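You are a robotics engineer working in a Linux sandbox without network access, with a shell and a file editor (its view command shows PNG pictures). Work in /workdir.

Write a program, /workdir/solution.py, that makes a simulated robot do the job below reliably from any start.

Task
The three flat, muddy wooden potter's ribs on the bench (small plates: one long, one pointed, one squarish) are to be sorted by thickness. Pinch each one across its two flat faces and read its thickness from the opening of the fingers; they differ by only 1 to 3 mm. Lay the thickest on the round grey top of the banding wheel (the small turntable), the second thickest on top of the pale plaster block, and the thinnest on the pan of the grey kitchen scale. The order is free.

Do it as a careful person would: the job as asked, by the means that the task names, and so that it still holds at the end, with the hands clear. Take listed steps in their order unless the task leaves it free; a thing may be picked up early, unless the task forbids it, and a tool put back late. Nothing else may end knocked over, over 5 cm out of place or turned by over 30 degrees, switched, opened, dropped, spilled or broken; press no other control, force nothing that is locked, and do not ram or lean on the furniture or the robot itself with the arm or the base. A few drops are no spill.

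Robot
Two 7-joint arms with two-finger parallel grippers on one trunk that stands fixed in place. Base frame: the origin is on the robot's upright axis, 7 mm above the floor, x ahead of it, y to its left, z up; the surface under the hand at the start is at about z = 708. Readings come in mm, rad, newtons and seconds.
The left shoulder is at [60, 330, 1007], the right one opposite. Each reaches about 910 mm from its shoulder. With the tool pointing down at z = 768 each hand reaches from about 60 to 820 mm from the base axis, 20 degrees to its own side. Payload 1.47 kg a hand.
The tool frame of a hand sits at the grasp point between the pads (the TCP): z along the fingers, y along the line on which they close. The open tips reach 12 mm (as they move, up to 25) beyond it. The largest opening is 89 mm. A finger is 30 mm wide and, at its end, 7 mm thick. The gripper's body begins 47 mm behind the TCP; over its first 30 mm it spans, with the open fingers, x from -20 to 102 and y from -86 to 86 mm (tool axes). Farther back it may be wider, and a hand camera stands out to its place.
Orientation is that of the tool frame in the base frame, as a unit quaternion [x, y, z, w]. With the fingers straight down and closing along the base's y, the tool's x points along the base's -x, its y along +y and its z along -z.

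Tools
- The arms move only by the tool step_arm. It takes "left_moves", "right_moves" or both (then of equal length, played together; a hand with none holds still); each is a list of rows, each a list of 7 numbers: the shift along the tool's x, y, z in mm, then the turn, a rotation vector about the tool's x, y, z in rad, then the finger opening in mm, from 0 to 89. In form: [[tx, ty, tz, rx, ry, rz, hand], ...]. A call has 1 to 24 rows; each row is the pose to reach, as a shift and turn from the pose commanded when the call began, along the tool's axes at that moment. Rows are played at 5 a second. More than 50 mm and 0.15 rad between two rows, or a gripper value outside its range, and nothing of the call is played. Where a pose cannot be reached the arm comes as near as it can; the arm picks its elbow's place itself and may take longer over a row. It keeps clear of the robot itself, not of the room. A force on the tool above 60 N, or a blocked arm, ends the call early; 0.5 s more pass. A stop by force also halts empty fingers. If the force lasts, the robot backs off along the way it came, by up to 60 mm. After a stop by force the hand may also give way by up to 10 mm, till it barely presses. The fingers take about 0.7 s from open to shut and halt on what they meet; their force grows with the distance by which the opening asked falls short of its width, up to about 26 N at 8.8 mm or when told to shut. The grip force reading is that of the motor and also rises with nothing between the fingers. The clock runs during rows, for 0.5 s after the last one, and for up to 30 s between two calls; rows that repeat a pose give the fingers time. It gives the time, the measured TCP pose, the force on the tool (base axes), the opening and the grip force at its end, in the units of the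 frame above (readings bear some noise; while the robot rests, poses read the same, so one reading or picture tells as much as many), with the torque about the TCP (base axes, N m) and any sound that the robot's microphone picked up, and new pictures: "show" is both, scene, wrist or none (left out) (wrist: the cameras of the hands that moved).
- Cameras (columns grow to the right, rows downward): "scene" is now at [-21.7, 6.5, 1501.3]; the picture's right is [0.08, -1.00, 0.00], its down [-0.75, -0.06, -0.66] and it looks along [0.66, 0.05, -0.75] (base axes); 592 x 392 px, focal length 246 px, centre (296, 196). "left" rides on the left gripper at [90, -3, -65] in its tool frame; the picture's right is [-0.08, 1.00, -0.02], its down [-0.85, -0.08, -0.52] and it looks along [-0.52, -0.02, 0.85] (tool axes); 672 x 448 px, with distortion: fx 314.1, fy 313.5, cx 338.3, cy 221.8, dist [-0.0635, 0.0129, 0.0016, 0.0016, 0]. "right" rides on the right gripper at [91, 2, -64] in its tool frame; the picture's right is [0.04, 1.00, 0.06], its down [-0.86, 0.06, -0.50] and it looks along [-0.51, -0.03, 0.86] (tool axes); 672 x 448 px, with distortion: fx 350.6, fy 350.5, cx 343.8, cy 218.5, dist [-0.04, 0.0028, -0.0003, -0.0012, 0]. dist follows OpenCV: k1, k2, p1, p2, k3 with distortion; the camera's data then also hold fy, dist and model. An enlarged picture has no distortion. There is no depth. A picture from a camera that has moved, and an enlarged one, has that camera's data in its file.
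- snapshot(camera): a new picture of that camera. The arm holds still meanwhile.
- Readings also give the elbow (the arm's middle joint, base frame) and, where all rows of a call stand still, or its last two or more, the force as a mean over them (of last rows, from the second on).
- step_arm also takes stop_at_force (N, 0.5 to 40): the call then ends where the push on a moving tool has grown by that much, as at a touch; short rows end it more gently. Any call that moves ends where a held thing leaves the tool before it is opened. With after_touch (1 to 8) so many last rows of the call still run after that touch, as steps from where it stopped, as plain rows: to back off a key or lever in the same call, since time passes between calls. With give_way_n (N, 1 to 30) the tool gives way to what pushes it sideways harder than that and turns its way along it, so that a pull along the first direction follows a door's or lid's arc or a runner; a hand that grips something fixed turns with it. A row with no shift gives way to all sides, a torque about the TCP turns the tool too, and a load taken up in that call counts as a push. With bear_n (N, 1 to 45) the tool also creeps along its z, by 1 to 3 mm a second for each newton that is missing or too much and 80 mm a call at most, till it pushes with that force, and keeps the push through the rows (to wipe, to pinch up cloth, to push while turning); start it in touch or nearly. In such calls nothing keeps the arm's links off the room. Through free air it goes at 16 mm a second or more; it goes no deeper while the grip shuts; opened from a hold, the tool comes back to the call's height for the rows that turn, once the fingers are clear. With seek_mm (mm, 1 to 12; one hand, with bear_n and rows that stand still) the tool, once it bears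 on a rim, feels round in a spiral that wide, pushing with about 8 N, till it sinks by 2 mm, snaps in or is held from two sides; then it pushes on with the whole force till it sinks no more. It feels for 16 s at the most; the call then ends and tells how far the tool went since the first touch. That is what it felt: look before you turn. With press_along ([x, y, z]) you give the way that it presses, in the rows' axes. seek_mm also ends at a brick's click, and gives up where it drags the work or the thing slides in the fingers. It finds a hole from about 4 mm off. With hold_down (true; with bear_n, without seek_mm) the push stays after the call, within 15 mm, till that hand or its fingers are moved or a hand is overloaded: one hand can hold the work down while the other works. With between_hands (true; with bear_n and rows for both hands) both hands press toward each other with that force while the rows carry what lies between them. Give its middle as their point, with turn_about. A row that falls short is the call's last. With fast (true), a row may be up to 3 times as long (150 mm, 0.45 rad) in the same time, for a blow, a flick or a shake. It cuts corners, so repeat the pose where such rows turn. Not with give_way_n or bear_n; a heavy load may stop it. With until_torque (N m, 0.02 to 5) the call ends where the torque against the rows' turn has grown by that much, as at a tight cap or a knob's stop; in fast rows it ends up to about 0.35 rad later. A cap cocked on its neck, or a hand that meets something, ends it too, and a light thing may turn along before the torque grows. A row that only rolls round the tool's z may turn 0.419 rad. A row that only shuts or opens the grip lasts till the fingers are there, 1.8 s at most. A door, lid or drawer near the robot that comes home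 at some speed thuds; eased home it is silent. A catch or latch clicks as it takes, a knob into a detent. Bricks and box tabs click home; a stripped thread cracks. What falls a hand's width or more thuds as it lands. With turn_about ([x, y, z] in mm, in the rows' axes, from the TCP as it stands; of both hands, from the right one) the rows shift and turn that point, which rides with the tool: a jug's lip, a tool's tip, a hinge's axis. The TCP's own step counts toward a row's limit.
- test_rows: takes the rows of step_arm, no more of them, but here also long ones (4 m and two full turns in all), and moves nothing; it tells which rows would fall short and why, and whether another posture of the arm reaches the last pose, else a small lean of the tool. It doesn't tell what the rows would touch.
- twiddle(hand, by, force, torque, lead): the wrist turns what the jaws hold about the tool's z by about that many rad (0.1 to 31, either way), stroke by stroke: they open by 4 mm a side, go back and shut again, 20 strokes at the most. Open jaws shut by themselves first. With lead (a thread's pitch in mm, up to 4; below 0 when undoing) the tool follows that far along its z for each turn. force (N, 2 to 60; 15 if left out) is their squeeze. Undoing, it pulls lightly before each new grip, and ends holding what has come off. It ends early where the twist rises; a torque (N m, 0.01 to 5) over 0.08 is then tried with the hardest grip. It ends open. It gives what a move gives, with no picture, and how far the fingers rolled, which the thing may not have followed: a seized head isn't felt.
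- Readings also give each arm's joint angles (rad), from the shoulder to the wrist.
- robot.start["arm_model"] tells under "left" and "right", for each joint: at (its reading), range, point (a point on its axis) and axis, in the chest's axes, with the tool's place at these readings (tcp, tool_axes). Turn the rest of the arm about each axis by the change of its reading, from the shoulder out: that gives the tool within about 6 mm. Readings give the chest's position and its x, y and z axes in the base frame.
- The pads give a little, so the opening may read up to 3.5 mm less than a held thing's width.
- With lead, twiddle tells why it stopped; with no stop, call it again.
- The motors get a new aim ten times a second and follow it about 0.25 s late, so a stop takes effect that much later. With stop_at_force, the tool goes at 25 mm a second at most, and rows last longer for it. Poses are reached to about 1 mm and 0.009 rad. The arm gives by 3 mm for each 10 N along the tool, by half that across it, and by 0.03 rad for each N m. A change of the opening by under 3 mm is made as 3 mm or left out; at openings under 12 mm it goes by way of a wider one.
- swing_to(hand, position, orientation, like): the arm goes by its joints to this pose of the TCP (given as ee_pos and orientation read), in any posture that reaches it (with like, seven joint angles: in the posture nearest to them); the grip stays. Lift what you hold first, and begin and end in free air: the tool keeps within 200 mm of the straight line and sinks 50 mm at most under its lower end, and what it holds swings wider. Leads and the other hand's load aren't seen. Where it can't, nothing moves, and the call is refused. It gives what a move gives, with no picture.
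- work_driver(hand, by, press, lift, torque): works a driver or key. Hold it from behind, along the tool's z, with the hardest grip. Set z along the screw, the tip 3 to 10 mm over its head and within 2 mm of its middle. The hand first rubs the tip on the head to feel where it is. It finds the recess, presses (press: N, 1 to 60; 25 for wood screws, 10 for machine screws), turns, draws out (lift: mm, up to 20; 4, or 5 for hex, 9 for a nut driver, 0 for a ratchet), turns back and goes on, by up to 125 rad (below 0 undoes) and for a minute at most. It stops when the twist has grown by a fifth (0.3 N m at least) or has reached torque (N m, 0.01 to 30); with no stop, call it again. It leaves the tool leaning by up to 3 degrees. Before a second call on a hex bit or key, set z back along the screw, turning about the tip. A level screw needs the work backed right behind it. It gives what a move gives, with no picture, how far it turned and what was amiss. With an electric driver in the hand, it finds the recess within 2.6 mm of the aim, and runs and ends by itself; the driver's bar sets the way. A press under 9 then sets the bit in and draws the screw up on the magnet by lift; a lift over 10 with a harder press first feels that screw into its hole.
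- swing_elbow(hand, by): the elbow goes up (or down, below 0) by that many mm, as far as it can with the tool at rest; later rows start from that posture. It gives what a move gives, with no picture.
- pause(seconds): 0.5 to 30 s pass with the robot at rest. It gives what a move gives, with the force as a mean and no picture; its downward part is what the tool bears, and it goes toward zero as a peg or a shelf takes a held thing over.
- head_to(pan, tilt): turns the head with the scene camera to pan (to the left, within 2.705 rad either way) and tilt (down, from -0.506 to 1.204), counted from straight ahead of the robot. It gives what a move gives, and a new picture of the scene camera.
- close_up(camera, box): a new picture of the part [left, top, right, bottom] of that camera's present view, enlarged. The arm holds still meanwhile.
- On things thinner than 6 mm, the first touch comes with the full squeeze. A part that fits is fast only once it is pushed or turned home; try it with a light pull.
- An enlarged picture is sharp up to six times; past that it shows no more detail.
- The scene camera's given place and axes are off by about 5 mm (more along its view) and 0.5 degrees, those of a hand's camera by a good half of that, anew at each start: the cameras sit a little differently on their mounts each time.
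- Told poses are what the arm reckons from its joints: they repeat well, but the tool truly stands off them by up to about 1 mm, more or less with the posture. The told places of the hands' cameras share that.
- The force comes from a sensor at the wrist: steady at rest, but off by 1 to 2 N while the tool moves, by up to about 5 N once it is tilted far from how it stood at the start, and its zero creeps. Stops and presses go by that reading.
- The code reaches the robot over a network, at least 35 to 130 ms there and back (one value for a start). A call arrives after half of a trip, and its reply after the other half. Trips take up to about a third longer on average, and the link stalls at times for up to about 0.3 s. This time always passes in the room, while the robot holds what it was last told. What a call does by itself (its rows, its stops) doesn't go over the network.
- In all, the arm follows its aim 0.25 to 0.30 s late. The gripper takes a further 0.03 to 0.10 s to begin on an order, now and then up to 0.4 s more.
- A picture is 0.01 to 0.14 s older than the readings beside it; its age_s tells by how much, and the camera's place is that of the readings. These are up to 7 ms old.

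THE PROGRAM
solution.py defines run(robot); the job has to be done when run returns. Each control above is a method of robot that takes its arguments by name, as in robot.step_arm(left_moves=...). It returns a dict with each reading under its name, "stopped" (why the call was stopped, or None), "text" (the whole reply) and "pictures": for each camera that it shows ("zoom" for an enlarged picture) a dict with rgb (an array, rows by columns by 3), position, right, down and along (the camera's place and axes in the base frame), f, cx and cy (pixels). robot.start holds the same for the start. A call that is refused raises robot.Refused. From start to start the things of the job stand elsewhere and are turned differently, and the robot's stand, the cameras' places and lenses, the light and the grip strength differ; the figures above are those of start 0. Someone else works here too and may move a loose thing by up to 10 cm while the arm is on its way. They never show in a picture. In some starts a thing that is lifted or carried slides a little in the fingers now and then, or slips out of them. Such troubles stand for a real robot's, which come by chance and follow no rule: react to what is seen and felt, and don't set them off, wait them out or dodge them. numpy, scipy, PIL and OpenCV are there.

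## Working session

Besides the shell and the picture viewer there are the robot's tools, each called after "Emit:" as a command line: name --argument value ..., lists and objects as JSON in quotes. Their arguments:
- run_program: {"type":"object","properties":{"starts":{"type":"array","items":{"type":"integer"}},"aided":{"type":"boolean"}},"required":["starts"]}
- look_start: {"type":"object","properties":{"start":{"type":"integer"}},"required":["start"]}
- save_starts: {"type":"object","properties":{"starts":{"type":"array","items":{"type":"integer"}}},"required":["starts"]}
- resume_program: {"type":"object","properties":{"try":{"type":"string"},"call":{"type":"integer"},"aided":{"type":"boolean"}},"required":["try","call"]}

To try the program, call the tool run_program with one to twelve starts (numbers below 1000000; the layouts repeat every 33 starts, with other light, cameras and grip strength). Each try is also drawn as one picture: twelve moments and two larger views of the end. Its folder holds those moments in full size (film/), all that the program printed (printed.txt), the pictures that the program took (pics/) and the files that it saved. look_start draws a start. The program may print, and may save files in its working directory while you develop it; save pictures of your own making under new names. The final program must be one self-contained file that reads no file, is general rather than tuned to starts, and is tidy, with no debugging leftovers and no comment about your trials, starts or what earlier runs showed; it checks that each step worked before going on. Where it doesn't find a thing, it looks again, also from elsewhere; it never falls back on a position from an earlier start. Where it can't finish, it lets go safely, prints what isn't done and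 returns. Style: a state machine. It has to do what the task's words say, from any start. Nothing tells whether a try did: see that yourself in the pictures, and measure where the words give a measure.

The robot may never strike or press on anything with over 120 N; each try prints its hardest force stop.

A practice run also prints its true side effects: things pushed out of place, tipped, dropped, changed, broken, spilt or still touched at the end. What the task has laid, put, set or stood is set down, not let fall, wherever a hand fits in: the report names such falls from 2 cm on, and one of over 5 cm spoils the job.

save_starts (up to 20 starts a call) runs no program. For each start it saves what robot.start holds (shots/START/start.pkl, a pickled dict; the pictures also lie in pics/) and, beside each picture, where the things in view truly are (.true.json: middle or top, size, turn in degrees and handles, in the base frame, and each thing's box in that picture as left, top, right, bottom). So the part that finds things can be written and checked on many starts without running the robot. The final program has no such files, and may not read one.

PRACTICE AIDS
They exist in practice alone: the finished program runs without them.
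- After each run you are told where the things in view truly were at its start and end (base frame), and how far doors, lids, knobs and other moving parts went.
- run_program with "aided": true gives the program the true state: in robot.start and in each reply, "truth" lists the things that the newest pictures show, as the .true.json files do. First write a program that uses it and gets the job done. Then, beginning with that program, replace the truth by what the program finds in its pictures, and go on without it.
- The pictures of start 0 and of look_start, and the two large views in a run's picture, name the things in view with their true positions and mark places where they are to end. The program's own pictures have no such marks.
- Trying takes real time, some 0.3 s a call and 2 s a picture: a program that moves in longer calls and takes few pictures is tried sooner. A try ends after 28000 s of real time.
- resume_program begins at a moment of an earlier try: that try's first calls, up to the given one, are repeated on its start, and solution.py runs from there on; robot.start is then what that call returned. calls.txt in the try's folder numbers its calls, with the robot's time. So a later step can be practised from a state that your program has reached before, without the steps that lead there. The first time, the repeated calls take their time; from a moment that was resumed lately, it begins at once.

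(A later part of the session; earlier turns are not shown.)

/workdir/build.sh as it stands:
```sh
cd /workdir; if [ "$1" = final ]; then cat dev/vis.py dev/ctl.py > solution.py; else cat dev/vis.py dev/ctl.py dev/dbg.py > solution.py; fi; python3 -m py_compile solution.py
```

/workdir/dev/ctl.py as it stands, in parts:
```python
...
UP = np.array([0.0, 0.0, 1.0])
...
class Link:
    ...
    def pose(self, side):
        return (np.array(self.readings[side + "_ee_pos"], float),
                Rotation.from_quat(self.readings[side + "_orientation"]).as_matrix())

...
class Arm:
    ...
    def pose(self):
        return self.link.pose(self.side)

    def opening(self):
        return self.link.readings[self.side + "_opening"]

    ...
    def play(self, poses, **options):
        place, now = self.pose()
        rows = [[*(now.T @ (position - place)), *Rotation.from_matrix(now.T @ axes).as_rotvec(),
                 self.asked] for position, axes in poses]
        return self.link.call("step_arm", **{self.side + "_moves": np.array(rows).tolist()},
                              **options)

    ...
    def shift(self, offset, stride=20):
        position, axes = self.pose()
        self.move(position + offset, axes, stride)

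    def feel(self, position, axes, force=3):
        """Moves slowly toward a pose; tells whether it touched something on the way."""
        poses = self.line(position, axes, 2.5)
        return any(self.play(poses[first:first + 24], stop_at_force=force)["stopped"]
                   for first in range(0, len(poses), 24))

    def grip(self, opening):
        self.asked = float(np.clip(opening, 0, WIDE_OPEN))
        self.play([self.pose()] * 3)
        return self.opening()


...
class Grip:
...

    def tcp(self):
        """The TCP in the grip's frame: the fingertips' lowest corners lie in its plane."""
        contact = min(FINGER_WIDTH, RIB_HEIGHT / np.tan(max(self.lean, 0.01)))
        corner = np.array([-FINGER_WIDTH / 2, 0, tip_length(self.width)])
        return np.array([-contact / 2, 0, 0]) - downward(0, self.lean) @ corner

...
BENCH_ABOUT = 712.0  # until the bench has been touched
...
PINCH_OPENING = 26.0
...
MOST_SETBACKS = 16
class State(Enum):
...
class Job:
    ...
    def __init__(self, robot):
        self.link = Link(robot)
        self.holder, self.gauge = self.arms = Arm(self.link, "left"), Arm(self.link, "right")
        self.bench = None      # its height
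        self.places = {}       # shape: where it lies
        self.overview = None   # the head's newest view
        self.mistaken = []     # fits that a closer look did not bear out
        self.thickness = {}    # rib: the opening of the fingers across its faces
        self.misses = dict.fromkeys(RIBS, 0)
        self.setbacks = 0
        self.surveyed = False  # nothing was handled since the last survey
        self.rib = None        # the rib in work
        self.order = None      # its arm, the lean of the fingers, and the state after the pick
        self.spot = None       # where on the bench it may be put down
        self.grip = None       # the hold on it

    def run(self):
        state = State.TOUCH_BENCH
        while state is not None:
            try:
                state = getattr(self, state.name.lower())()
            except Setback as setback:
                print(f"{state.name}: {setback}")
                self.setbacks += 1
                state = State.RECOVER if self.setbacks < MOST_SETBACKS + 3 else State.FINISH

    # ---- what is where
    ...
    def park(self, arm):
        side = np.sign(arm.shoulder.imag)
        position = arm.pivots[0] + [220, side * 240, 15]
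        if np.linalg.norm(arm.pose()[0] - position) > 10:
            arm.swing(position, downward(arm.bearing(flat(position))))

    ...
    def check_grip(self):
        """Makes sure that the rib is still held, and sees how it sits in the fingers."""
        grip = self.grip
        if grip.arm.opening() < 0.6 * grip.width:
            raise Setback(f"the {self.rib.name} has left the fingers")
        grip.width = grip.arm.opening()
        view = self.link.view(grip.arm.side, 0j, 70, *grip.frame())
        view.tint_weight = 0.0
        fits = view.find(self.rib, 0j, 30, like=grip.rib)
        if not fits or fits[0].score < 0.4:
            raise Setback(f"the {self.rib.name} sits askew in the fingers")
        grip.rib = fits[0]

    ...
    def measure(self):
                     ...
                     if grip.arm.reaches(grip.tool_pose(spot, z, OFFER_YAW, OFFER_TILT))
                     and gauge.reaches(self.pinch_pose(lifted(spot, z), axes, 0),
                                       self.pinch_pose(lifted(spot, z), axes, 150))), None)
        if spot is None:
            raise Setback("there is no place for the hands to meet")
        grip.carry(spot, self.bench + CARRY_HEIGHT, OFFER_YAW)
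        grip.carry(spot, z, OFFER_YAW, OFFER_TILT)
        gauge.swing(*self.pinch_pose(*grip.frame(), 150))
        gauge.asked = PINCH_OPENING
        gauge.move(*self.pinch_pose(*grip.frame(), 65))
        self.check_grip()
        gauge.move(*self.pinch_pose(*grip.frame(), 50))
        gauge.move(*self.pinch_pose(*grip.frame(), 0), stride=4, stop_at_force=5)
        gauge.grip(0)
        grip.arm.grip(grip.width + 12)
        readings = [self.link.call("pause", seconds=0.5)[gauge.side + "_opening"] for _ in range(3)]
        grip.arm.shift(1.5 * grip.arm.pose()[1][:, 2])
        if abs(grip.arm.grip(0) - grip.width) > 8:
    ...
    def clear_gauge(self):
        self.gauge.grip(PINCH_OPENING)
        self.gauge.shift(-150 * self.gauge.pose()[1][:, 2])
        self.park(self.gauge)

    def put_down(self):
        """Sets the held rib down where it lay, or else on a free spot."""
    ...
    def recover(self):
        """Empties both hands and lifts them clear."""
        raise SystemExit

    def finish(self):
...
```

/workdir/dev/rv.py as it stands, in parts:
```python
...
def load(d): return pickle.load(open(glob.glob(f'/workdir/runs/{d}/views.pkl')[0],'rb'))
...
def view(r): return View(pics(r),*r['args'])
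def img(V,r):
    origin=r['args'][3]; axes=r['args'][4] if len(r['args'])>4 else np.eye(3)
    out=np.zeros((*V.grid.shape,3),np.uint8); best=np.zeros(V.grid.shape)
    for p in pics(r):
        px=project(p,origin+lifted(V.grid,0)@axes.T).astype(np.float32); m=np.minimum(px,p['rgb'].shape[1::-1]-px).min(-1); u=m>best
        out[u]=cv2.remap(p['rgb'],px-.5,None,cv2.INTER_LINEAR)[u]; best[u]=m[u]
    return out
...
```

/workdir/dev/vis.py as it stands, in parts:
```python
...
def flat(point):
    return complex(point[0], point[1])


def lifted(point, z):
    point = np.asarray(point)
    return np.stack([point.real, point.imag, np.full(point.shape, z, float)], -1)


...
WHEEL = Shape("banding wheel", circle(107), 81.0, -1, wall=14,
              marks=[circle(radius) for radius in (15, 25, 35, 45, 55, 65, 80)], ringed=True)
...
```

View /workdir/runs/007_start0/film.png

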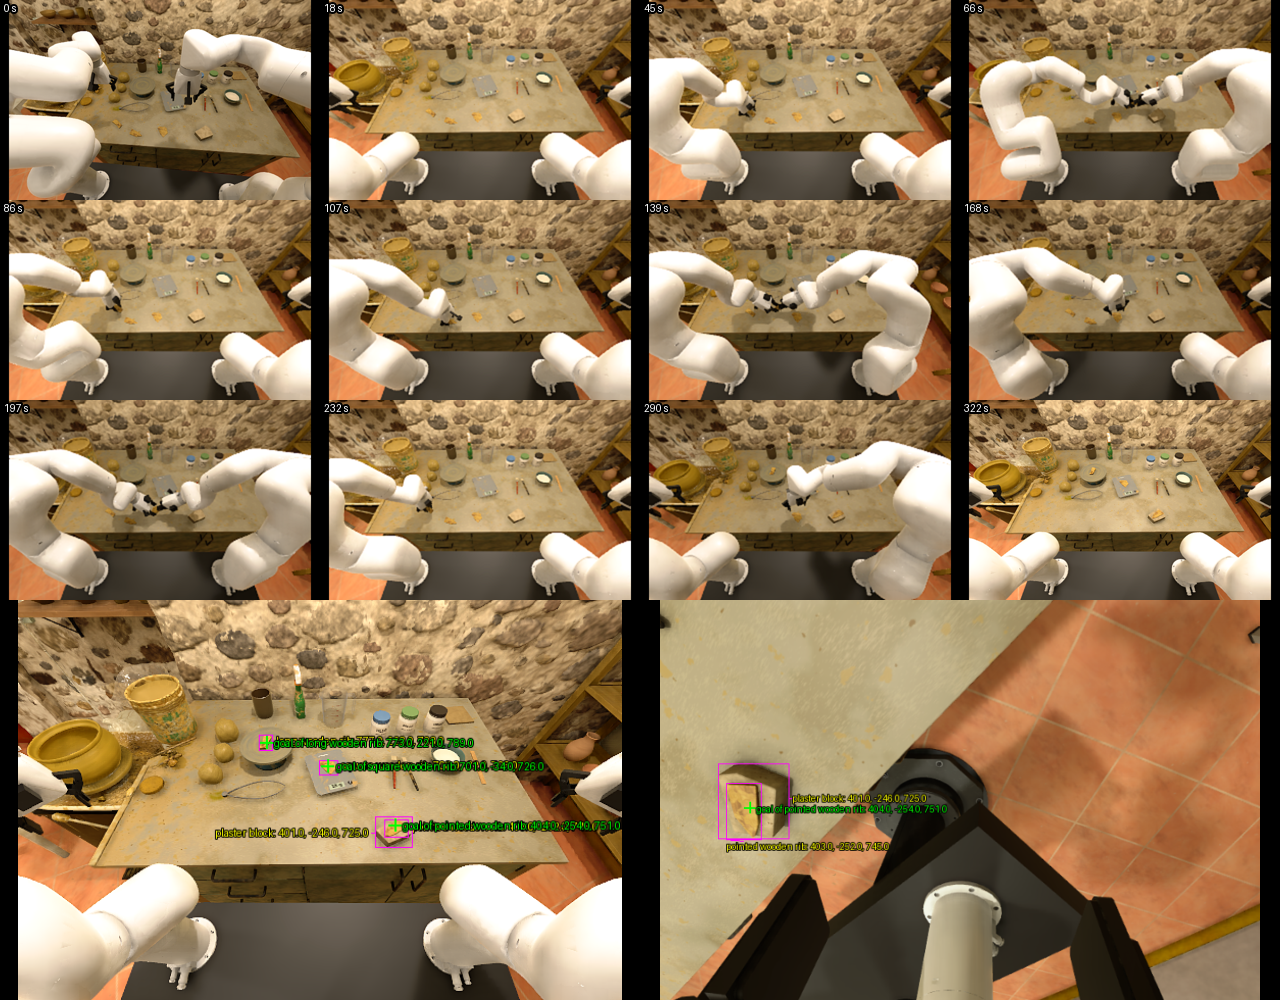

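```bash
cd /workdir && python3 - <<'EOF'
c=open('dev/ctl.py').read()
c=c.replace('''        self.grip = None       # the hold on it
''','''        self.grip = None       # the hold on it
        self.meeting = False   # the gauging hand is at it
''')
c=c.replace('''                self.setbacks += 1
                state = State.RECOVER if self.setbacks < MOST_SETBACKS + 3 else State.FINISH
''','''                self.setbacks.append(state)
                state = State.RECOVER if len(self.setbacks) < MOST_SETBACKS + 3 else State.FINISH
''')
c=c.replace("        self.setbacks = 0\n","        self.setbacks = []     # the states that have failed\n")
c=c.replace('''        gauge.asked = PINCH_OPENING
''','''        gauge.asked, self.meeting = PINCH_OPENING, True
''')
c=c.replace('''        self.gauge.shift(-150 * self.gauge.pose()[1][:, 2])
        self.park(self.gauge)
''','''        self.meeting = False
        self.gauge.shift(-150 * self.gauge.pose()[1][:, 2])
        self.park(self.gauge)
''')
c=c.replace('''        if grip.arm.opening() < 0.6 * grip.width:
            raise''','''        if not grip.holds():
            raise''')
c=c.replace('''    def tcp(self):
        """The TCP in''','''    def holds(self):
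        return self.arm.asked == 0 and self.arm.opening() > 0.6 * self.width

    def tcp(self):
        """The TCP in''')
c=c.replace('''        """Empties both hands and lifts them clear."""
        raise SystemExit
''','''        """Sets down what the hands hold, and lifts them clear."""
        held = self.grip is not None and self.grip.holds()
        if self.meeting:
            if not held:
                self.holder.shift(-100 * self.holder.pose()[1][:, 2])
                self.unload(self.gauge)
            self.clear_gauge()
        if held and self.setbacks[-1] not in (State.PUT_DOWN, State.RECOVER):
            self.put_down()
        self.grip = None
        for arm in self.arms:
            self.unload(arm)
            rise = (self.bench or BENCH_ABOUT) + WHEEL.height + 80 - arm.pose()[0][2]
            if rise > 0:
                arm.shift(rise * UP)
        if len(self.setbacks) >= MOST_SETBACKS:
            return State.FINISH
        return State.TOUCH_BENCH if self.bench is None else State.SURVEY

    def unload(self, arm):
        """Lowers whatever shut fingers hold till it touches something, and lets it go."""
        if arm.asked == 0:
            position, axes = arm.pose()
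            if arm.opening() > 1.5:
                arm.feel(lifted(flat(position), self.bench), axes)
            arm.grip(arm.opening() + 20)
''')
open('dev/ctl.py','w').write(c)
EOF
sh build.sh
```

```text
(no output)
```

Emit:
run_program --starts '[1,2,3,4,5,6]' --aided true

```text
start 1: the program ran to its end; ended at 680 s after 395 calls; force stops 0; side effects: none; picture: runs/008_start1/film.png
truly, at the start (base frame, mm): long wooden rib middle [429.0, 199.0, 728.0], turned 88.0 degrees; banding wheel top [753.0, 81.0, 805.0], turned -105.0 degrees; pointed wooden rib middle [428.0, 47.0, 727.0], turned 171.0 degrees; plaster block middle [403.0, -361.0, 741.0], turned -76.0 degrees; square wooden rib middle [305.0, -119.0, 727.0], turned 135.0 degrees; kitchen scale pan top [659.0, -280.0, 742.0], turned -85.0 degrees; kitchen scale tare button middle [560.0, -343.0, 743.0], slid to -0.0 (shut 0.0, open 2.0); kitchen scale middle [641.0, -281.0, 733.0], turned -85.0 degrees; red glaze brush middle [621.0, -436.0, 731.0], turned -15.0 degrees; black slip brush middle [606.0, -498.0, 731.0], turned 1.0 degrees; calliper leg middle [557.0, 5.0, 732.0], turned to 0.0 degrees (shut 0.0, open 70.0); blue jar lid middle [860.0, -421.0, 823.0], turned -90.0 degrees; lid callipers middle [598.0, -11.0, 727.0], turned -89.0 degrees; banding wheel top middle [753.0, 81.0, 797.0], turned to -0.0 degrees (shut 0.0, open 360.0); blue glaze jar middle [860.0, -421.0, 776.0], turned -90.0 degrees; middle-sized clay ball middle [662.0, 308.0, 755.0]
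truly, at the end (base frame, mm): long wooden rib middle [749.0, 86.0, 809.0], turned 138.0 degrees; banding wheel top [753.0, 81.0, 805.0], turned -104.0 degrees; pointed wooden rib middle [407.0, -366.0, 761.0], turned -85.0 degrees; plaster block middle [404.0, -361.0, 741.0], turned -77.0 degrees; square wooden rib middle [653.0, -278.0, 745.0], turned -152.0 degrees; kitchen scale pan top [659.0, -280.0, 742.0], turned -85.0 degrees; kitchen scale tare button middle [560.0, -343.0, 743.0], slid to -0.0 (shut 0.0, open 2.0); red glaze brush middle [621.0, -436.0, 731.0], turned -15.0 degrees; black slip brush middle [606.0, -498.0, 731.0], turned 1.0 degrees; kitchen scale middle [641.0, -281.0, 733.0], turned -85.0 degrees; green slip bowl middle [650.0, -655.0, 753.0], turned -95.0 degrees; blue jar lid middle [860.0, -421.0, 823.0], turned -90.0 degrees; wet clay dab middle [609.0, 611.0, 737.0]; blue glaze jar middle [860.0, -421.0, 776.0], turned -90.0 degrees; calliper leg middle [557.0, 5.0, 732.0], turned to 0.0 degrees (shut 0.0, open 70.0)
truly, parts that move: kitchen scale tare button slides from 0 (shut) to 2 (open) mm: -0 at the start, -0 to -0 on the way, -0 at the end; calliper leg turns from 0 (shut) to 70 (open) degrees: 0 at the start, 0 to 0 on the way, 0 at the end; banding wheel top turns from 0 (shut) to 360 (open) degrees: -0 at the start, -0 to 0.4 on the way, 0.4 at the end; top bench drawer slides from 0 (shut) to 360 (open) mm: 0 at the start, 0 to 0 on the way, 0 at the end; left cupboard door turns from 0 (shut) to 100 (open) degrees: 0 at the start, 0 to 0 on the way, 0 at the end; middle bench drawer slides from 0 (shut) to 360 (open) mm: -0 at the start, -0 to -0 on the way, -0 at the end; water bottle trigger turns from 0 (shut)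 to 20 (open) degrees: -0 at the start, -0 to -0 on the way, -0 at the end
long rib: the fingers read 8.0 mm
PICK: the pointed rib is not where it was
squarish rib: the fingers read 5.2 mm
pointed rib: the fingers read 6.1 mm
DELIVER: the kitchen scale is not where it was
PICK: the pointed rib is not where it was
PICK: the pointed rib is not where it was
PICK: the pointed rib is not where it was
PICK: the pointed rib is not where it was
PICK: the pointed rib is not where it was
PICK: the pointed rib is not where it was
PICK: the pointed rib is not where it was
PICK: the pointed rib is not where it was
PICK: the pointed rib is not where it was
PICK: the pointed rib is not where it was
PICK: the pointed rib is not where it was
PICK: the pointed rib is not where it was
PICK: the pointed rib is not where it was
PICK: the pointed rib is not where it was
The long rib lies on the banding wheel.
Not done: the pointed rib is not on its place.
The squarish rib lies on the kitchen scale.

start 2: the program ran to its end; ended at 891 s after 563 calls; force stops 0; side effects: none; picture: runs/008_start2/film.png
truly, at the start (base frame, mm): long wooden rib middle [491.0, 250.0, 723.0], turned 125.0 degrees; banding wheel top [793.0, 128.0, 800.0], turned -91.0 degrees; pointed wooden rib middle [427.0, 39.0, 722.0], turned -6.0 degrees; plaster block middle [381.0, -402.0, 736.0], turned -76.0 degrees; square wooden rib middle [342.0, -115.0, 722.0], turned -64.0 degrees; kitchen scale pan top [692.0, -206.0, 737.0], turned -98.0 degrees; kitchen scale tare button middle [582.0, -246.0, 738.0], slid to -0.0 (shut 0.0, open 2.0); calliper leg middle [535.0, 64.0, 728.0], turned to 0.0 degrees (shut 0.0, open 70.0); lid callipers middle [577.0, 78.0, 722.0], turned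 -50.0 degrees; kitchen scale middle [675.0, -204.0, 728.0], turned -98.0 degrees; red glaze brush middle [686.0, -359.0, 726.0], turned 3.0 degrees; black slip brush middle [657.0, -444.0, 726.0], turned 3.0 degrees; middle-sized clay ball middle [694.0, 363.0, 750.0]; banding wheel top middle [793.0, 128.0, 792.0], turned to -0.0 degrees (shut 0.0, open 360.0); top bench drawer middle [520.0, 249.0, 579.0], slid to 0.0 (shut 0.0, open 360.0)
truly, at the end (base frame, mm): long wooden rib middle [794.0, 129.0, 804.0], turned 143.0 degrees; banding wheel top [793.0, 128.0, 800.0], turned -91.0 degrees; pointed wooden rib middle [383.0, -407.0, 756.0], turned -87.0 degrees; plaster block middle [382.0, -402.0, 736.0], turned -76.0 degrees; square wooden rib middle [583.0, -74.0, 722.0], turned 52.0 degrees; kitchen scale pan top [694.0, -206.0, 737.0], turned -100.0 degrees; kitchen scale tare button middle [582.0, -242.0, 738.0], slid to -0.0 (shut 0.0, open 2.0); black slip brush middle [657.0, -444.0, 726.0], turned 3.0 degrees; red glaze brush middle [686.0, -359.0, 726.0], turned 3.0 degrees; green slip bowl middle [705.0, -600.0, 748.0], turned -93.0 degrees; kitchen scale middle [676.0, -203.0, 728.0], turned -100.0 degrees; flat stirring stick middle [677.0, -738.0, 721.0], turned -9.0 degrees
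truly, parts that move: kitchen scale tare button slides from 0 (shut) to 2 (open) mm: -0 at the start, -0 to -0 on the way, -0 at the end; calliper leg turns from 0 (shut) to 70 (open) degrees: 0 at the start, 0 to 0 on the way, 0 at the end; banding wheel top turns from 0 (shut) to 360 (open) degrees: -0 at the start, -0 to 0.5 on the way, 0.5 at the end; top bench drawer slides from 0 (shut) to 360 (open) mm: 0 at the start, 0 to 0 on the way, 0 at the end; left cupboard door turns from 0 (shut) to 100 (open) degrees: 0 at the start, 0 to 0 on the way, 0 at the end; middle bench drawer slides from 0 (shut) to 360 (open) mm: 0 at the start, 0 to 0 on the way, 0 at the end; right cupboard door turns from 0 (shut) to 100 (open) degrees: 0 at the start, 0 to 0 on the way, 0 at the end
PICK: the long rib is not where it was
pointed rib: the fingers read 5.9 mm
squarish rib: the fingers read 5.2 mm
PUT_DOWN: stopped in row 6 (left hand): the held thing left the tool; the commanded pose is now the measured one
long rib: the fingers read 8.0 mm
DELIVER: stopped in row 8 (right hand): the held thing left the tool; the commanded pose is now the measured one
PICK: the pointed rib is not where it was
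PICK: the fingers did not get down beside the squarish rib
PICK: the pointed rib is not where it was
PICK: the fingers did not get down beside the squarish rib
PICK: the pointed rib is not where it was
PICK: the fingers did not get down beside the squarish rib
PICK: the pointed rib is not where it was
PICK: the fingers did not get down beside the squarish rib
PICK: the pointed rib is not where it was
PICK: the fingers did not get down beside the squarish rib
PICK: the pointed rib is not where it was
PICK: the fingers did not get down beside the squarish rib
PICK: the pointed rib is not where it was
The long rib lies on the banding wheel.
Not done: the pointed rib is not on its place.
Not done: the squarish rib is not on its place.

start 3: the program ran to its end; ended at 902 s after 552 calls; force stops 0; side effects: none; picture: runs/008_start3/film.png
truly, at the start (base frame, mm): long wooden rib middle [413.0, 395.0, 710.0], turned -120.0 degrees; banding wheel top [709.0, 190.0, 787.0], turned -91.0 degrees; pointed wooden rib middle [329.0, 245.0, 709.0], turned 97.0 degrees; plaster block middle [630.0, -215.0, 723.0], turned -59.0 degrees; square wooden rib middle [300.0, 94.0, 709.0], turned 12.0 degrees; kitchen scale pan top [653.0, -15.0, 724.0], turned -67.0 degrees; middle-sized clay ball middle [580.0, 411.0, 737.0]; kitchen scale tare button middle [579.0, -106.0, 726.0], slid to -0.0 (shut 0.0, open 2.0); calliper leg middle [489.0, 261.0, 715.0], turned to 0.0 degrees (shut 0.0, open 70.0); lid callipers middle [521.0, 231.0, 709.0], turned -111.0 degrees; kitchen scale middle [637.0, -22.0, 715.0], turned -67.0 degrees; small clay ball middle [700.0, 396.0, 734.0]; muddy round sponge middle [516.0, 634.0, 718.0]; banding wheel top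 middle [709.0, 190.0, 779.0], turned to -0.0 degrees (shut 0.0, open 360.0); small clay lump middle [635.0, 600.0, 720.0]; dry clay scrap middle [631.0, 625.0, 712.0], turned -112.0 degrees
truly, at the end (base frame, mm): long wooden rib middle [710.0, 194.0, 791.0], turned 146.0 degrees; banding wheel top [709.0, 190.0, 787.0], turned -91.0 degrees; pointed wooden rib middle [633.0, -214.0, 743.0], turned 110.0 degrees; plaster block middle [630.0, -215.0, 723.0], turned -59.0 degrees; square wooden rib middle [658.0, -15.0, 727.0], turned 48.0 degrees; kitchen scale pan top [653.0, -15.0, 724.0], turned -67.0 degrees; red glaze brush middle [664.0, -329.0, 713.0], turned -5.0 degrees; kitchen scale tare button middle [579.0, -106.0, 726.0], slid to -0.0 (shut 0.0, open 2.0); black slip brush middle [660.0, -393.0, 713.0], turned 11.0 degrees; blue jar lid middle [898.0, -275.0, 805.0], turned -80.0 degrees; kitchen scale middle [637.0, -22.0, 715.0], turned -67.0 degrees; blue glaze jar middle [898.0, -275.0, 758.0], turned -80.0 degrees; green jar lid middle [939.0, -402.0, 805.0], turned -93.0 degrees; green glaze jar middle [939.0, -402.0, 758.0], turned -93.0 degrees; green slip bowl middle [730.0, -540.0, 735.0], turned -85.0 degrees; measuring jug middle [991.0, -76.0, 779.0], turned -77.0 degrees
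truly, parts that move: kitchen scale tare button slides from 0 (shut) to 2 (open) mm: -0 at the start, -0 to -0 on the way, -0 at the end; calliper leg turns from 0 (shut) to 70 (open) degrees: 0 at the start, 0 to 0 on the way, 0 at the end; banding wheel top turns from 0 (shut) to 360 (open) degrees: -0 at the start, -0.1 to -0 on the way, -0.1 at the end; top bench drawer slides from 0 (shut) to 360 (open) mm: 0 at the start, 0 to 0 on the way, 0 at the end; left cupboard door turns from 0 (shut) to 100 (open) degrees: 0 at the start, 0 to 0 on the way, 0 at the end; middle bench drawer slides from 0 (shut) to 360 (open) mm: 0 at the start, 0 to 0 on the way, 0 at the end
long rib: the fingers read 8.1 mm
pointed rib: the fingers read 5.9 mm
squarish rib: the fingers read 5.3 mm
PICK: the pointed rib is not where it was
PICK: the pointed rib is not where it was
PICK: the pointed rib is not where it was
PICK: the pointed rib is not where it was
PICK: the pointed rib is not where it was
PICK: the pointed rib is not where it was
PICK: the pointed rib is not where it was
PICK: the pointed rib is not where it was
PICK: the pointed rib is not where it was
PICK: the pointed rib is not where it was
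PICK: the pointed rib is not where it was
PICK: the pointed rib is not where it was
PICK: the pointed rib is not where it was
PICK: the pointed rib is not where it was
PICK: the pointed rib is not where it was
PICK: the pointed rib is not where it was
The long rib lies on the banding wheel.
Not done: the pointed rib is not on its place.
The squarish rib lies on the kitchen scale.

start 4: the program ran to its end; ended at 416 s after 248 calls; force stops 0; side effects: none; picture: runs/008_start4/film.png
truly, at the start (base frame, mm): long wooden rib middle [484.0, 74.0, 724.0], turned -12.0 degrees; banding wheel top [781.0, 107.0, 801.0], turned -105.0 degrees; pointed wooden rib middle [330.0, 64.0, 723.0], turned -75.0 degrees; plaster block middle [332.0, -356.0, 737.0], turned -55.0 degrees; square wooden rib middle [342.0, -80.0, 723.0], turned 119.0 degrees; kitchen scale pan top [693.0, -219.0, 738.0], turned -85.0 degrees; kitchen scale tare button middle [594.0, -283.0, 739.0], slid to -0.0 (shut 0.0, open 2.0); kitchen scale middle [675.0, -221.0, 729.0], turned -85.0 degrees; red glaze brush middle [646.0, -412.0, 727.0], turned -13.0 degrees; black slip brush middle [632.0, -475.0, 727.0], turned 3.0 degrees; calliper leg middle [555.0, 71.0, 729.0], turned to 0.0 degrees (shut 0.0, open 70.0); lid callipers middle [599.0, 68.0, 723.0], turned -72.0 degrees
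truly, at the end (base frame, mm): long wooden rib middle [783.0, 103.0, 805.0], turned -39.0 degrees; banding wheel top [781.0, 107.0, 801.0], turned -106.0 degrees; pointed wooden rib middle [336.0, -359.0, 757.0], turned -65.0 degrees; plaster block middle [332.0, -356.0, 737.0], turned -55.0 degrees; square wooden rib middle [695.0, -221.0, 741.0], turned 29.0 degrees; kitchen scale pan top [693.0, -219.0, 738.0], turned -85.0 degrees; wet clay dab middle [608.0, 634.0, 733.0]
truly, parts that move: kitchen scale tare button slides from 0 (shut) to 2 (open) mm: -0 at the start, -0 to -0 on the way, -0 at the end; calliper leg turns from 0 (shut) to 70 (open) degrees: 0 at the start, 0 to 0 on the way, 0 at the end; banding wheel top turns from 0 (shut) to 360 (open) degrees: -0 at the start, -0.3 to -0 on the way, -0.3 at the end; top bench drawer slides from 0 (shut) to 360 (open) mm: 0 at the start, 0 to 0 on the way, 0 at the end; left cupboard door turns from 0 (shut) to 100 (open) degrees: 0 at the start, 0 to 0 on the way, 0 at the end; middle bench drawer slides from 0 (shut) to 360 (open) mm: 0 at the start, 0 to 0 on the way, 0 at the end
PICK: the long rib is not where it was
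pointed rib: the fingers read 5.9 mm
MEASURE: the openings [4.7, 4.7, 5.3] give no thickness
squarish rib: the fingers read 4.7 mm
long rib: the fingers read 8.1 mm
The long rib lies on the banding wheel.
The pointed rib lies on the plaster block.
The squarish rib lies on the kitchen scale.

start 5: the program ran to its end; ended at 561 s after 362 calls; force stops 0; side effects: none; picture: runs/008_start5/film.png
truly, at the start (base frame, mm): long wooden rib middle [495.0, 199.0, 720.0], turned -4.0 degrees; banding wheel top [772.0, 176.0, 797.0], turned -94.0 degrees; pointed wooden rib middle [408.0, 54.0, 719.0], turned 82.0 degrees; plaster block middle [499.0, -258.0, 733.0], turned -8.0 degrees; square wooden rib middle [392.0, -134.0, 718.0], turned 27.0 degrees; kitchen scale pan top [699.0, -196.0, 734.0], turned -73.0 degrees; kitchen scale tare button middle [615.0, -278.0, 735.0], slid to -0.0 (shut 0.0, open 2.0); kitchen scale middle [682.0, -201.0, 725.0], turned -73.0 degrees; black slip brush middle [642.0, -413.0, 722.0], turned -27.0 degrees; red glaze brush middle [717.0, -358.0, 722.0], turned -13.0 degrees; calliper leg middle [594.0, 51.0, 724.0], turned to 0.0 degrees (shut 0.0, open 70.0); middle-sized clay ball middle [654.0, 388.0, 747.0]; banding wheel top middle [772.0, 176.0, 789.0], turned to -0.0 degrees (shut 0.0, open 360.0); lid callipers middle [623.0, 18.0, 719.0], turned -116.0 degrees
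truly, at the end (base frame, mm): long wooden rib middle [775.0, 172.0, 801.0], turned -32.0 degrees; banding wheel top [772.0, 176.0, 797.0], turned -94.0 degrees; pointed wooden rib middle [502.0, -249.0, 753.0], turned 163.0 degrees; plaster block middle [499.0, -258.0, 733.0], turned -8.0 degrees; square wooden rib middle [689.0, -197.0, 736.0], turned -147.0 degrees; kitchen scale pan top [699.0, -196.0, 734.0], turned -73.0 degrees; wet clay dab middle [576.0, 686.0, 729.0]; muddy round sponge middle [609.0, 616.0, 727.0]
truly, parts that move: kitchen scale tare button slides from 0 (shut) to 2 (open) mm: -0 at the start, -0 to -0 on the way, -0 at the end; calliper leg turns from 0 (shut) to 70 (open) degrees: 0 at the start, 0 to 0 on the way, 0 at the end; banding wheel top turns from 0 (shut) to 360 (open) degrees: -0 at the start, -0.1 to -0 on the way, -0.1 at the end; top bench drawer slides from 0 (shut) to 360 (open) mm: 0 at the start, 0 to 0 on the way, 0 at the end; middle bench drawer slides from 0 (shut) to 360 (open) mm: -0 at the start, -0 to -0 on the way, -0 at the end; left cupboard door turns from 0 (shut) to 100 (open) degrees: 0 at the start, 0 to 0 on the way, 0 at the end
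MEASURE: stopped in row 12 (left hand): the held thing left the tool; the commanded pose is now the measured one
long rib: the fingers read 8.0 mm
pointed rib: the fingers read 6.0 mm
MEASURE: stopped in row 14 (left hand): the held thing left the tool; the commanded pose is now the measured one
squarish rib: the fingers read 5.2 mm
PUT_DOWN: stopped in row 5 (left hand): the held thing left the tool; the commanded pose is now the measured one
DELIVER: stopped in row 1 (left hand): the held thing left the tool; the commanded pose is now the measured one
PICK: the fingers did not get down beside the pointed rib
PICK: stopped in row 5 (right hand): the held thing left the tool; the commanded pose is now the measured one
DELIVER: stopped in row 7 (right hand): the held thing left the tool; the commanded pose is now the measured one
DELIVER: stopped in row 1 (right hand): the held thing left the tool; the commanded pose is now the measured one
DELIVER: stopped in row 19 (right hand): the held thing left the tool; the commanded pose is now the measured one
The long rib lies on the banding wheel.
The pointed rib lies on the plaster block.
The squarish rib lies on the kitchen scale.

start 6: the program ran to its end; ended at 502 s after 300 calls; force stops 0; side effects: none; picture: runs/008_start6/film.png
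truly, at the start (base frame, mm): long wooden rib middle [524.0, 243.0, 709.0], turned 93.0 degrees; banding wheel top [810.0, 100.0, 786.0], turned -106.0 degrees; pointed wooden rib middle [447.0, 83.0, 708.0], turned -110.0 degrees; plaster block middle [444.0, -374.0, 722.0], turned -148.0 degrees; square wooden rib middle [410.0, -179.0, 708.0], turned -114.0 degrees; kitchen scale pan top [727.0, -102.0, 723.0], turned -100.0 degrees; kitchen scale tare button middle [615.0, -138.0, 725.0], slid to -0.0 (shut 0.0, open 2.0); kitchen scale middle [709.0, -99.0, 714.0], turned -100.0 degrees; red glaze brush middle [670.0, -417.0, 712.0], turned -14.0 degrees; calliper leg middle [574.0, 129.0, 714.0], turned to 0.0 degrees (shut 0.0, open 70.0); black slip brush middle [656.0, -480.0, 712.0], turned 2.0 degrees; lid callipers middle [605.0, 98.0, 708.0], turned -114.0 degrees; blue jar lid middle [909.0, -400.0, 804.0], turned -89.0 degrees; middle-sized clay ball middle [703.0, 327.0, 736.0]
truly, at the end (base frame, mm): long wooden rib middle [793.0, 108.0, 790.0], turned 141.0 degrees; banding wheel top [810.0, 100.0, 786.0], turned -106.0 degrees; pointed wooden rib middle [444.0, -376.0, 742.0], turned 21.0 degrees; plaster block middle [445.0, -374.0, 722.0], turned -148.0 degrees; square wooden rib middle [718.0, -103.0, 726.0], turned -141.0 degrees; kitchen scale pan top [727.0, -102.0, 723.0], turned -100.0 degrees
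truly, parts that move: kitchen scale tare button slides from 0 (shut) to 2 (open) mm: -0 at the start, -0 to -0 on the way, -0 at the end; calliper leg turns from 0 (shut) to 70 (open) degrees: 0 at the start, 0 to 0 on the way, 0 at the end; top bench drawer slides from 0 (shut) to 360 (open) mm: 0 at the start, 0 to 0 on the way, 0 at the end; banding wheel top turns from 0 (shut) to 360 (open) degrees: -0 at the start, -0.2 to -0 on the way, -0.1 at the end; left cupboard door turns from 0 (shut) to 100 (open) degrees: 0 at the start, 0 to 0 on the way, 0 at the end; middle bench drawer slides from 0 (shut) to 360 (open) mm: 0 at the start, 0 to 0 on the way, 0 at the end
MEASURE: stopped in row 5 (left hand): the held thing left the tool; the commanded pose is now the measured one
long rib: the fingers read 8.1 mm
pointed rib: the fingers read 5.9 mm
MEASURE: stopped in row 15 (left hand): the held thing left the tool; the commanded pose is now the measured one
PICK: stopped in row 5 (left hand): the held thing left the tool; the commanded pose is now the measured one
PICK: stopped in row 5 (left hand): the held thing left the tool; the commanded pose is now the measured one
squarish rib: the fingers read 5.2 mm
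PUT_DOWN: stopped in row 13 (left hand): the held thing left the tool; the commanded pose is now the measured one
PICK: stopped in row 5 (left hand): the held thing left the tool; the commanded pose is now the measured one
The long rib lies on the banding wheel.
The pointed rib lies on the plaster block.
The squarish rib lies on the kitchen scale.
```

```bash
cd /workdir && grep -B9 "SETBACK stopped" runs/008_start6/log.txt | sed 's/ F \[[^]]*\]//; s/q3.*q7 [-0-9.]*//; s/step_arm//' | cut -c1-100
```

```text
     TRUE long w [523.0, 242.0, 710.0] 94.0 0
  #23 46.8  l [523.6, 239.0, 778.8] op 33.7 g 27.8   
     TRUE long w [523.0, 243.0, 757.0] 94.0 0
    find v3 r30 long (1.5,-0.6) yaw-21 sz1.01 lv0 s0.63 next 0.33
== measure long rib ('left', 0.0) bench 706.5 cpu 9
  #25 50.8  l [415.8, -45.1, 779.4] op 33.7 g 28.3   
     TRUE long w [417.0, -42.0, 758.0] 69.0 0
  #26 52.3  l [414.0, -35.0, 786.5] op 0.0 g 21.0  stopped in row 5 (left hand): the held thing left
     TRUE long w [418.0, -50.0, 709.0] 60.0 0
!! SETBACK stopped in row 5 (left hand): the held thing left the tool; the commanded pose is now the
--
     TRUE square [409.0, -178.0, 708.0] -115.0 0
  #115 202.4  l [411.6, -175.8, 776.4] op 58.1 g 28.5   
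     TRUE square [409.0, -178.0, 755.0] -115.0 0
    find v15 r30 squar(0.6,1.4) yaw19 sz0.93 lv0 s0.83 next 0.24
== measure squarish rib ('left', 0.0) bench 706.5 cpu 18
  #117 208.0  l [414.5, 52.5, 777.1] op 57.4 g 25.1   
     TRUE square [422.0, 53.0, 755.0] 22.0 2
  #118 211.8  l [415.8, 194.9, 776.1] op 24.1 g 2.7  stopped in row 15 (left hand): the held thing l
     TRUE square [402.0, 219.0, 708.0] 118.0 0
!! SETBACK stopped in row 15 (left hand): the held thing left the tool; the commanded pose is now th
--
  #132 239.6  l [401.8, 212.7, 752.7] op 75.5 g 0.1   
    find v18 r30 squar(399.2,214.1) yaw117 sz0.96 lv0 s0.90 next 0.28
  #134 240.5  l [402.2, 214.4, 740.9] op 75.5 g 0.2   
  #135 243.0  l [401.9, 214.3, 723.0] op 75.8 g 0.1  stopped in row 9 (left hand): the force on the 
  #136 243.7  l [401.6, 214.5, 728.5] op 75.8 g 0.0   
  #137 245.1  l [401.6, 214.5, 728.6] op 58.1 g 28.0   
     TRUE square [400.0, 218.0, 708.0] 117.0 0
  #138 246.8  l [401.1, 214.8, 771.8] op 0.0 g 21.9  stopped in row 5 (left hand): the held thing le
     TRUE square [399.0, 221.0, 708.0] 116.0 0
!! SETBACK stopped in row 5 (left hand): the held thing left the tool; the commanded pose is now the
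--
  #150 267.6  l [402.1, 215.7, 798.1] op 67.7 g 0.1   
  #151 269.9  l [402.4, 216.0, 753.0] op 67.7 g 0.0   
    find v21 r30 squar(399.6,216.9) yaw116 sz0.96 lv0 s0.91 next 0.26
  #153 270.9  l [402.3, 217.2, 740.5] op 67.7 g 0.1   
  #154 273.1  l [401.5, 217.4, 725.4] op 67.7 g 0.0  stopped in row 8 (left hand): the force on the 
  #155 273.8  l [401.5, 217.2, 728.8] op 67.7 g 0.1   
  #156 275.2  l [401.4, 217.3, 728.7] op 58.1 g 28.3   
  #157 276.9  l [402.1, 216.9, 776.7] op 25.9 g 3.4  stopped in row 5 (left hand): the held thing le
     TRUE square [397.0, 223.0, 708.0] 108.0 0
!! SETBACK stopped in row 5 (left hand): the held thing left the tool; the commanded pose is now the
--
  #191 336.0 pause r [425.5, 162.6, 802.0] op 5.2 g 25.9   
  #192 336.7  l [415.0, 207.7, 787.2] op 69.6 g 0.1   
  #193 338.1  l [415.4, 207.8, 787.4] op 58.1 g 28.3   
  #194 339.5  r [425.4, 162.6, 801.9] op 25.9 g 0.0   
  #195 341.8  r [425.1, 47.4, 899.0] op 25.9 g 0.0   
  #196 344.9 swing_to r [280.3, -569.5, 1021.9] op 25.9 g 0.2   
== put_down squarish rib ('left', 0.0) bench 706.5 cpu 42
  #197 348.0  l [418.0, 206.4, 783.8] op 0.0 g 20.9  stopped in row 13 (left hand): the held thing l
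     TRUE square [391.0, 181.0, 708.0] -113.0 0
!! SETBACK stopped in row 13 (left hand): the held thing left the tool; the commanded pose is now th
--
  #210 373.4  l [415.5, -45.2, 760.0] op 51.4 g 0.0   
    find v29 r30 long (415.9,-48.5) yaw61 sz1.02 lv0 s0.90 next 0.30
  #212 374.3  l [415.0, -46.9, 745.9] op 51.4 g 0.0   
  #213 376.4  l [415.2, -45.9, 732.3] op 51.4 g 0.1  stopped in row 8 (left hand): the force on the 
  #214 377.1  l [415.1, -45.8, 734.5] op 51.4 g 0.1   
  #215 378.5  l [415.2, -45.7, 734.5] op 32.9 g 27.7   
     TRUE long w [416.0, -48.0, 710.0] 61.0 0
  #216 380.1  l [415.5, -45.7, 781.9] op 0.0 g 21.7  stopped in row 5 (left hand): the held thing le
     TRUE long w [415.0, -50.0, 709.0] 68.0 0
!! SETBACK stopped in row 5 (left hand): the held thing left the tool; the commanded pose is now the
```

```bash
cd /workdir && grep -B7 "SETBACK stopped" runs/008_start5/log.txt | sed 's/ F \[[^]]*\]//; s/q3.*q7 [-0-9.]*//; s/step_arm//' | cut -c1-100; head -5 runs/008_start5/calls.txt | cut -c1-200
```

```text
     TRUE long w [495.0, 203.0, 720.0] -3.0 0
  #23 45.1  l [489.5, 204.0, 789.0] op 33.6 g 24.7   
     TRUE long w [494.0, 203.0, 768.0] -3.0 0
    find v3 r30 long (-2.4,2.9) yaw-20 sz1.03 lv0 s0.76 next 0.39
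== measure long rib ('left', 0.0) bench 716.2 cpu 9
  #25 48.1  l [416.3, 175.7, 788.5] op 0.0 g 14.2  stopped in row 12 (left hand): the held thing lef
     TRUE long w [410.0, 158.0, 720.0] 36.0 0
!! SETBACK stopped in row 12 (left hand): the held thing left the tool; the commanded pose is now th
--
     TRUE square [391.0, -132.0, 719.0] 28.0 0
  #112 180.0  l [386.6, -133.0, 786.3] op 58.0 g 24.8   
     TRUE square [390.0, -132.0, 767.0] 28.0 0
    find v15 r30 squar(-0.9,4.0) yaw22 sz0.98 lv0 s0.71 next 0.30
== measure squarish rib ('left', 0.0) bench 716.2 cpu 19
  #114 183.8  l [445.0, -59.9, 785.4] op 31.6 g 2.8  stopped in row 14 (left hand): the held thing l
     TRUE square [444.0, -55.0, 718.0] 104.0 0
!! SETBACK stopped in row 14 (left hand): the held thing left the tool; the commanded pose is now th
--
  #153 251.4 swing_to r [279.9, -570.2, 1022.1] op 26.0 g 0.0   
     TRUE square [446.0, -60.0, 786.0] -65.0 41
== put_down squarish rib ('left', 0.0) bench 716.2 cpu 27
  #154 256.8  l [441.1, -62.1, 789.4] op 58.0 g 25.6   
     TRUE square [436.0, -58.0, 774.0] 158.0 12
  #155 258.4  l [438.4, -60.1, 788.5] op 0.0 g 19.5  stopped in row 5 (left hand): the held thing le
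     TRUE square [421.0, -2.0, 718.0] 139.0 0
!! SETBACK stopped in row 5 (left hand): the held thing left the tool; the commanded pose is now the
--
     TRUE long w [409.0, 163.0, 768.0] 35.0 0
    find v24 r30 long (-1.4,2.4) yaw-22 sz1.03 lv0 s0.77 next 0.43
== deliver long rib ('left', 0.2) bench 716.2 cpu 35
  #176 290.0  l [402.4, 157.2, 849.2] op 32.4 g 0.1   
     TRUE long w [407.0, 160.0, 802.0] 37.0 1
  #177 290.8  l [414.5, 157.3, 852.8] op 0.0 g 16.5  stopped in row 1 (left hand): the held thing le
     TRUE long w [404.0, 158.0, 720.0] 43.0 0
!! SETBACK stopped in row 1 (left hand): the held thing left the tool; the commanded pose is now the
--
  #255 406.8  r [414.4, 52.0, 752.5] op 48.8 g 0.0   
  #256 408.9  r [414.6, 52.6, 738.7] op 48.8 g 0.0  stopped in row 8 (right hand): the force on the 
  #257 409.7  r [414.5, 52.5, 739.6] op 48.8 g 0.1   
  #258 411.1  r [414.8, 52.8, 740.8] op 38.8 g 24.5   
     TRUE pointe [411.0, 53.0, 719.0] 83.0 0
  #259 412.5  r [414.5, 52.4, 788.1] op 0.0 g 19.5  stopped in row 5 (right hand): the held thing le
     TRUE pointe [420.0, 56.0, 719.0] 78.0 0
!! SETBACK stopped in row 5 (right hand): the held thing left the tool; the commanded pose is now th
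--
     TRUE pointe [419.0, 57.0, 768.0] 80.0 0
    find v46 r30 point(1.5,-1.5) yaw-120 sz0.96 lv0 s0.73 next 0.34
== deliver pointed rib ('right', 0.0) bench 716.2 cpu 62
  #280 444.1  r [414.8, 54.8, 798.5] op 37.6 g 24.5   
     TRUE pointe [419.0, 57.0, 777.0] 80.0 0
  #281 446.0  r [429.0, 14.6, 812.2] op 0.0 g 19.9  stopped in row 7 (right hand): the held thing le
     TRUE pointe [438.0, 26.0, 719.0] 42.0 0
!! SETBACK stopped in row 7 (right hand): the held thing left the tool; the commanded pose is now th
--
     TRUE pointe [438.0, 28.0, 767.0] 44.0 0
    find v50 r30 point(1.4,-0.9) yaw-119 sz0.96 lv0 s0.73 next 0.31
== deliver pointed rib ('right', 0.0) bench 716.2 cpu 70
  #302 477.2  r [434.7, 28.1, 799.5] op 38.0 g 0.5   
     TRUE pointe [438.0, 27.0, 777.0] 44.0 8
  #303 477.7  r [436.6, 24.7, 800.6] op 0.0 g 20.1  stopped in row 1 (right hand): the held thing le
     TRUE pointe [446.0, 21.0, 719.0] 35.0 0
!! SETBACK stopped in row 1 (right hand): the held thing left the tool; the commanded pose is now th
--
     TRUE pointe [446.0, 22.0, 767.0] 37.0 0
    find v54 r30 point(1.6,-1.4) yaw-120 sz0.96 lv0 s0.71 next 0.32
== deliver pointed rib ('right', 0.0) bench 716.2 cpu 77
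  #324 509.1  r [443.1, 23.3, 798.3] op 38.0 g 24.0   
     TRUE pointe [447.0, 22.0, 777.0] 37.0 0
  #325 513.2  r [468.5, -88.5, 842.9] op 0.0 g 20.4  stopped in row 19 (right hand): the held thing 
     TRUE pointe [460.0, -85.0, 719.0] -65.0 0
!! SETBACK stopped in row 19 (right hand): the held thing left the tool; the commanded pose is now t
1 3.7 s swing_to
2 7.3 s swing_to
3 8.5 s head_to
4 8.6 s close_up
5 8.6 s close_up
```

```bash
cd /workdir && cat > lg.sh <<'EOF'
# usage: lg.sh rundir pattern before after [max]
grep -m${5:-1} -B$3 -A$4 "$2" runs/$1/log.txt | sed 's/ F \[[^]]*\]//; s/q3.*q7 [-0-9.]*//; s/step_arm//; s/stopped in row/stop/' | cut -c1-${W:-90}
EOF
for s in 1 2 4; do echo "--- $s"; grep -E "TRUE|SETBACK|==|find" runs/008_start$s/log.txt | grep -m1 -B4 "SETBACK"; done; echo; sh lg.sh 008_start1 "scale is not" 3 0; for s in 1 2 3; do grep places runs/008_start$s/log.txt | tail -1; done; grep "find" runs/008_start3/log.txt | tail -12;  sh lg.sh 008_start2 "did not get down" 8 0
```

```text
--- 1
== pick pointed rib ('left', 0.0) bench 723.892 cpu 9
    find v5 r60 point(428.4,48.6) yaw171 sz1.04 lv0 s0.90 next 0.44
     TRUE pointe [341.0, 86.0, 727.0] 169.0 0
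    find v6 r30 point(450.5,35.2) yaw145 sz0.96 lv0 s0.22 next 0.21
!! SETBACK the pointed rib is not where it was
--- 2
== pick long rib ('left', 0.0) bench 719.908 cpu 9
    find v1 r60 long (489.4,250.3) yaw125 sz1.06 lv0 s0.81 next 0.59
     TRUE long w [538.0, 172.0, 723.0] 125.0 0
    find v2 r30 long (495.0,273.4) yaw131 sz1.07 lv0 s0.17 next 0.16
!! SETBACK the long rib is not where it was
--- 4
    find v1 r60 long (485.7,72.5) yaw-12 sz1.04 lv0 s0.90 next 0.57
     TRUE long w [431.0, 21.0, 724.0] -15.0 0
     TRUE long w [423.0, 14.0, 724.0] -15.0 0
    find v2 r30 long (467.9,64.7) yaw-61 sz1.01 lv0 s0.24 next 0.23
!! SETBACK the long rib is not where it was

  #195 332.5  r [647.2, -286.0, 882.4] op 57.5 g 27.0   
     TRUE square [647.0, -286.0, 862.0] -151.0 17
    find v31 r110 kitch(660.7,-283.8) yaw5 sz1.02 lv0 s0.29 next 0.26
!! SETBACK the kitchen scale is not where it was
   places ['kitch(673.8,-285.0) yaw5 sz1.04 lv0 s0.71', 'bandi(772.4,80.8) yaw2 sz1.00 lv0 s0.69', 'squar(671.9,-285.1) yaw-152 sz1.01 lv18 s0.87', 'long (765.0,83.8) yaw139 sz1.09 lv81 s0.82', 'point(436.5,-389.8) yaw-85 sz1.09 lv0 s0.80', 'plast(263.0,128.8) yaw-28 sz1.01 lv0 s0.54']
   places ['kitch(686.6,-204.8) yaw-10 sz1.00 lv0 s0.74', 'bandi(787.4,125.0) yaw12 sz0.96 lv0 s0.73', 'long (787.2,122.0) yaw143 sz1.03 lv81 s0.86', 'point(399.7,-421.1) yaw-87 sz1.07 lv0 s0.85', 'squar(573.6,-76.3) yaw52 sz1.00 lv0 s0.78', 'plast(395.8,-412.4) yaw-81 sz0.91 lv0 s0.52']
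   places ['kitch(652.9,-15.9) yaw24 sz1.01 lv0 s0.75', 'bandi(708.2,189.1) yaw13 sz0.96 lv0 s0.74', 'squar(651.3,-17.2) yaw49 sz0.98 lv18 s0.90', 'point(665.6,-224.9) yaw110 sz1.07 lv0 s0.86', 'long (709.4,188.1) yaw147 sz1.05 lv81 s0.85', 'plast(636.1,-217.8) yaw-60 sz1.03 lv0 s0.67']
    find v151 r142 point(763.0,-7.9) yaw-3 sz0.94 lv18 s0.43 next 0.43
    find v151 r107 point(714.2,187.0) yaw-69F sz0.92 lv81 s0.62 next 0.54
    find v151 r700 squar(667.3,-17.5) yaw49 sz1.01 lv0 s0.90 next 0.57
    find v151 r142 squar(651.3,-17.2) yaw49 sz0.98 lv18 s0.90 next 0.57
    find v151 r107 squar(710.9,175.2) yaw170F sz1.04 lv81 s0.50 next 0.43
    find v152 r700 plast(615.6,30.3) yaw-40F sz0.91 lv0 s0.45 next 0.44
    find v153 r700 plast(273.6,502.5) yaw-77F sz0.95 lv0 s0.42 next 0.35
    find v154 r700 plast(709.7,169.4) yaw47 sz0.99 lv0 s0.42 next 0.41
    find v155 r700 plast(617.2,28.5) yaw-40F sz0.92 lv0 s0.46 next 0.45
    find v156 r700 plast(606.1,17.0) yaw98 sz0.92 lv0 s0.43 next 0.42
    find v157 r700 plast(636.1,-217.8) yaw-60 sz1.03 lv0 s0.67 next 0.54
    find v158 r60 point(652.8,-203.3) yaw109 sz0.98 lv0 s0.47 next 0.40
== pick squarish rib ('right', 0.0) bench 719.908 cpu 55
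  #268 430.7 swing_to r [574.7, -79.7, 861.4] op 88.9 g 0.0   
    find v55 r60 squar(581.1,-75.4) yaw52 sz1.01 lv0 s0.79 next 0.51
  #270 432.2  r [583.2, -77.2, 810.9] op 77.7 g 0.0   
  #271 435.4  r [582.1, -76.5, 767.2] op 78.0 g 0.1   
    find v56 r30 squar(581.3,-74.4) yaw52 sz0.96 lv0 s0.85 next 0.22
  #273 436.5  r [582.6, -75.7, 753.8] op 78.0 g 0.1   
  #274 437.5  r [582.5, -75.5, 753.9] op 78.0 g 0.3  stop 2 (right hand): the force on the
!! SETBACK the fingers did not get down beside the squarish rib
```

```bash
cd /workdir/dev && cat > t6.py <<'EOF'
from rv import *
out=[]
for s,c in [(1,436-390j),(2,400-421j),(3,665-225j),(4,345-375j),(5,520-260j),(6,460-390j)]:
    R=load(f'008_start{s}'); r=[r for r in R if len(r['pics'])==4][-1]
    r={**r,'args':(c-100-100j,c+100+100j,.5,r['args'][3])}; V=view(r)
    out.append(img(V,r).transpose(1,0,2)[::-1,::-1])
cv2.imwrite('../b.png',np.vstack([np.hstack(out[:3]),np.hstack(out[3:])])[...,::-1])
EOF
python3 t6.py; python3 rv.py 008_start1:31 008_start2:56
```

```text
(no output)
```

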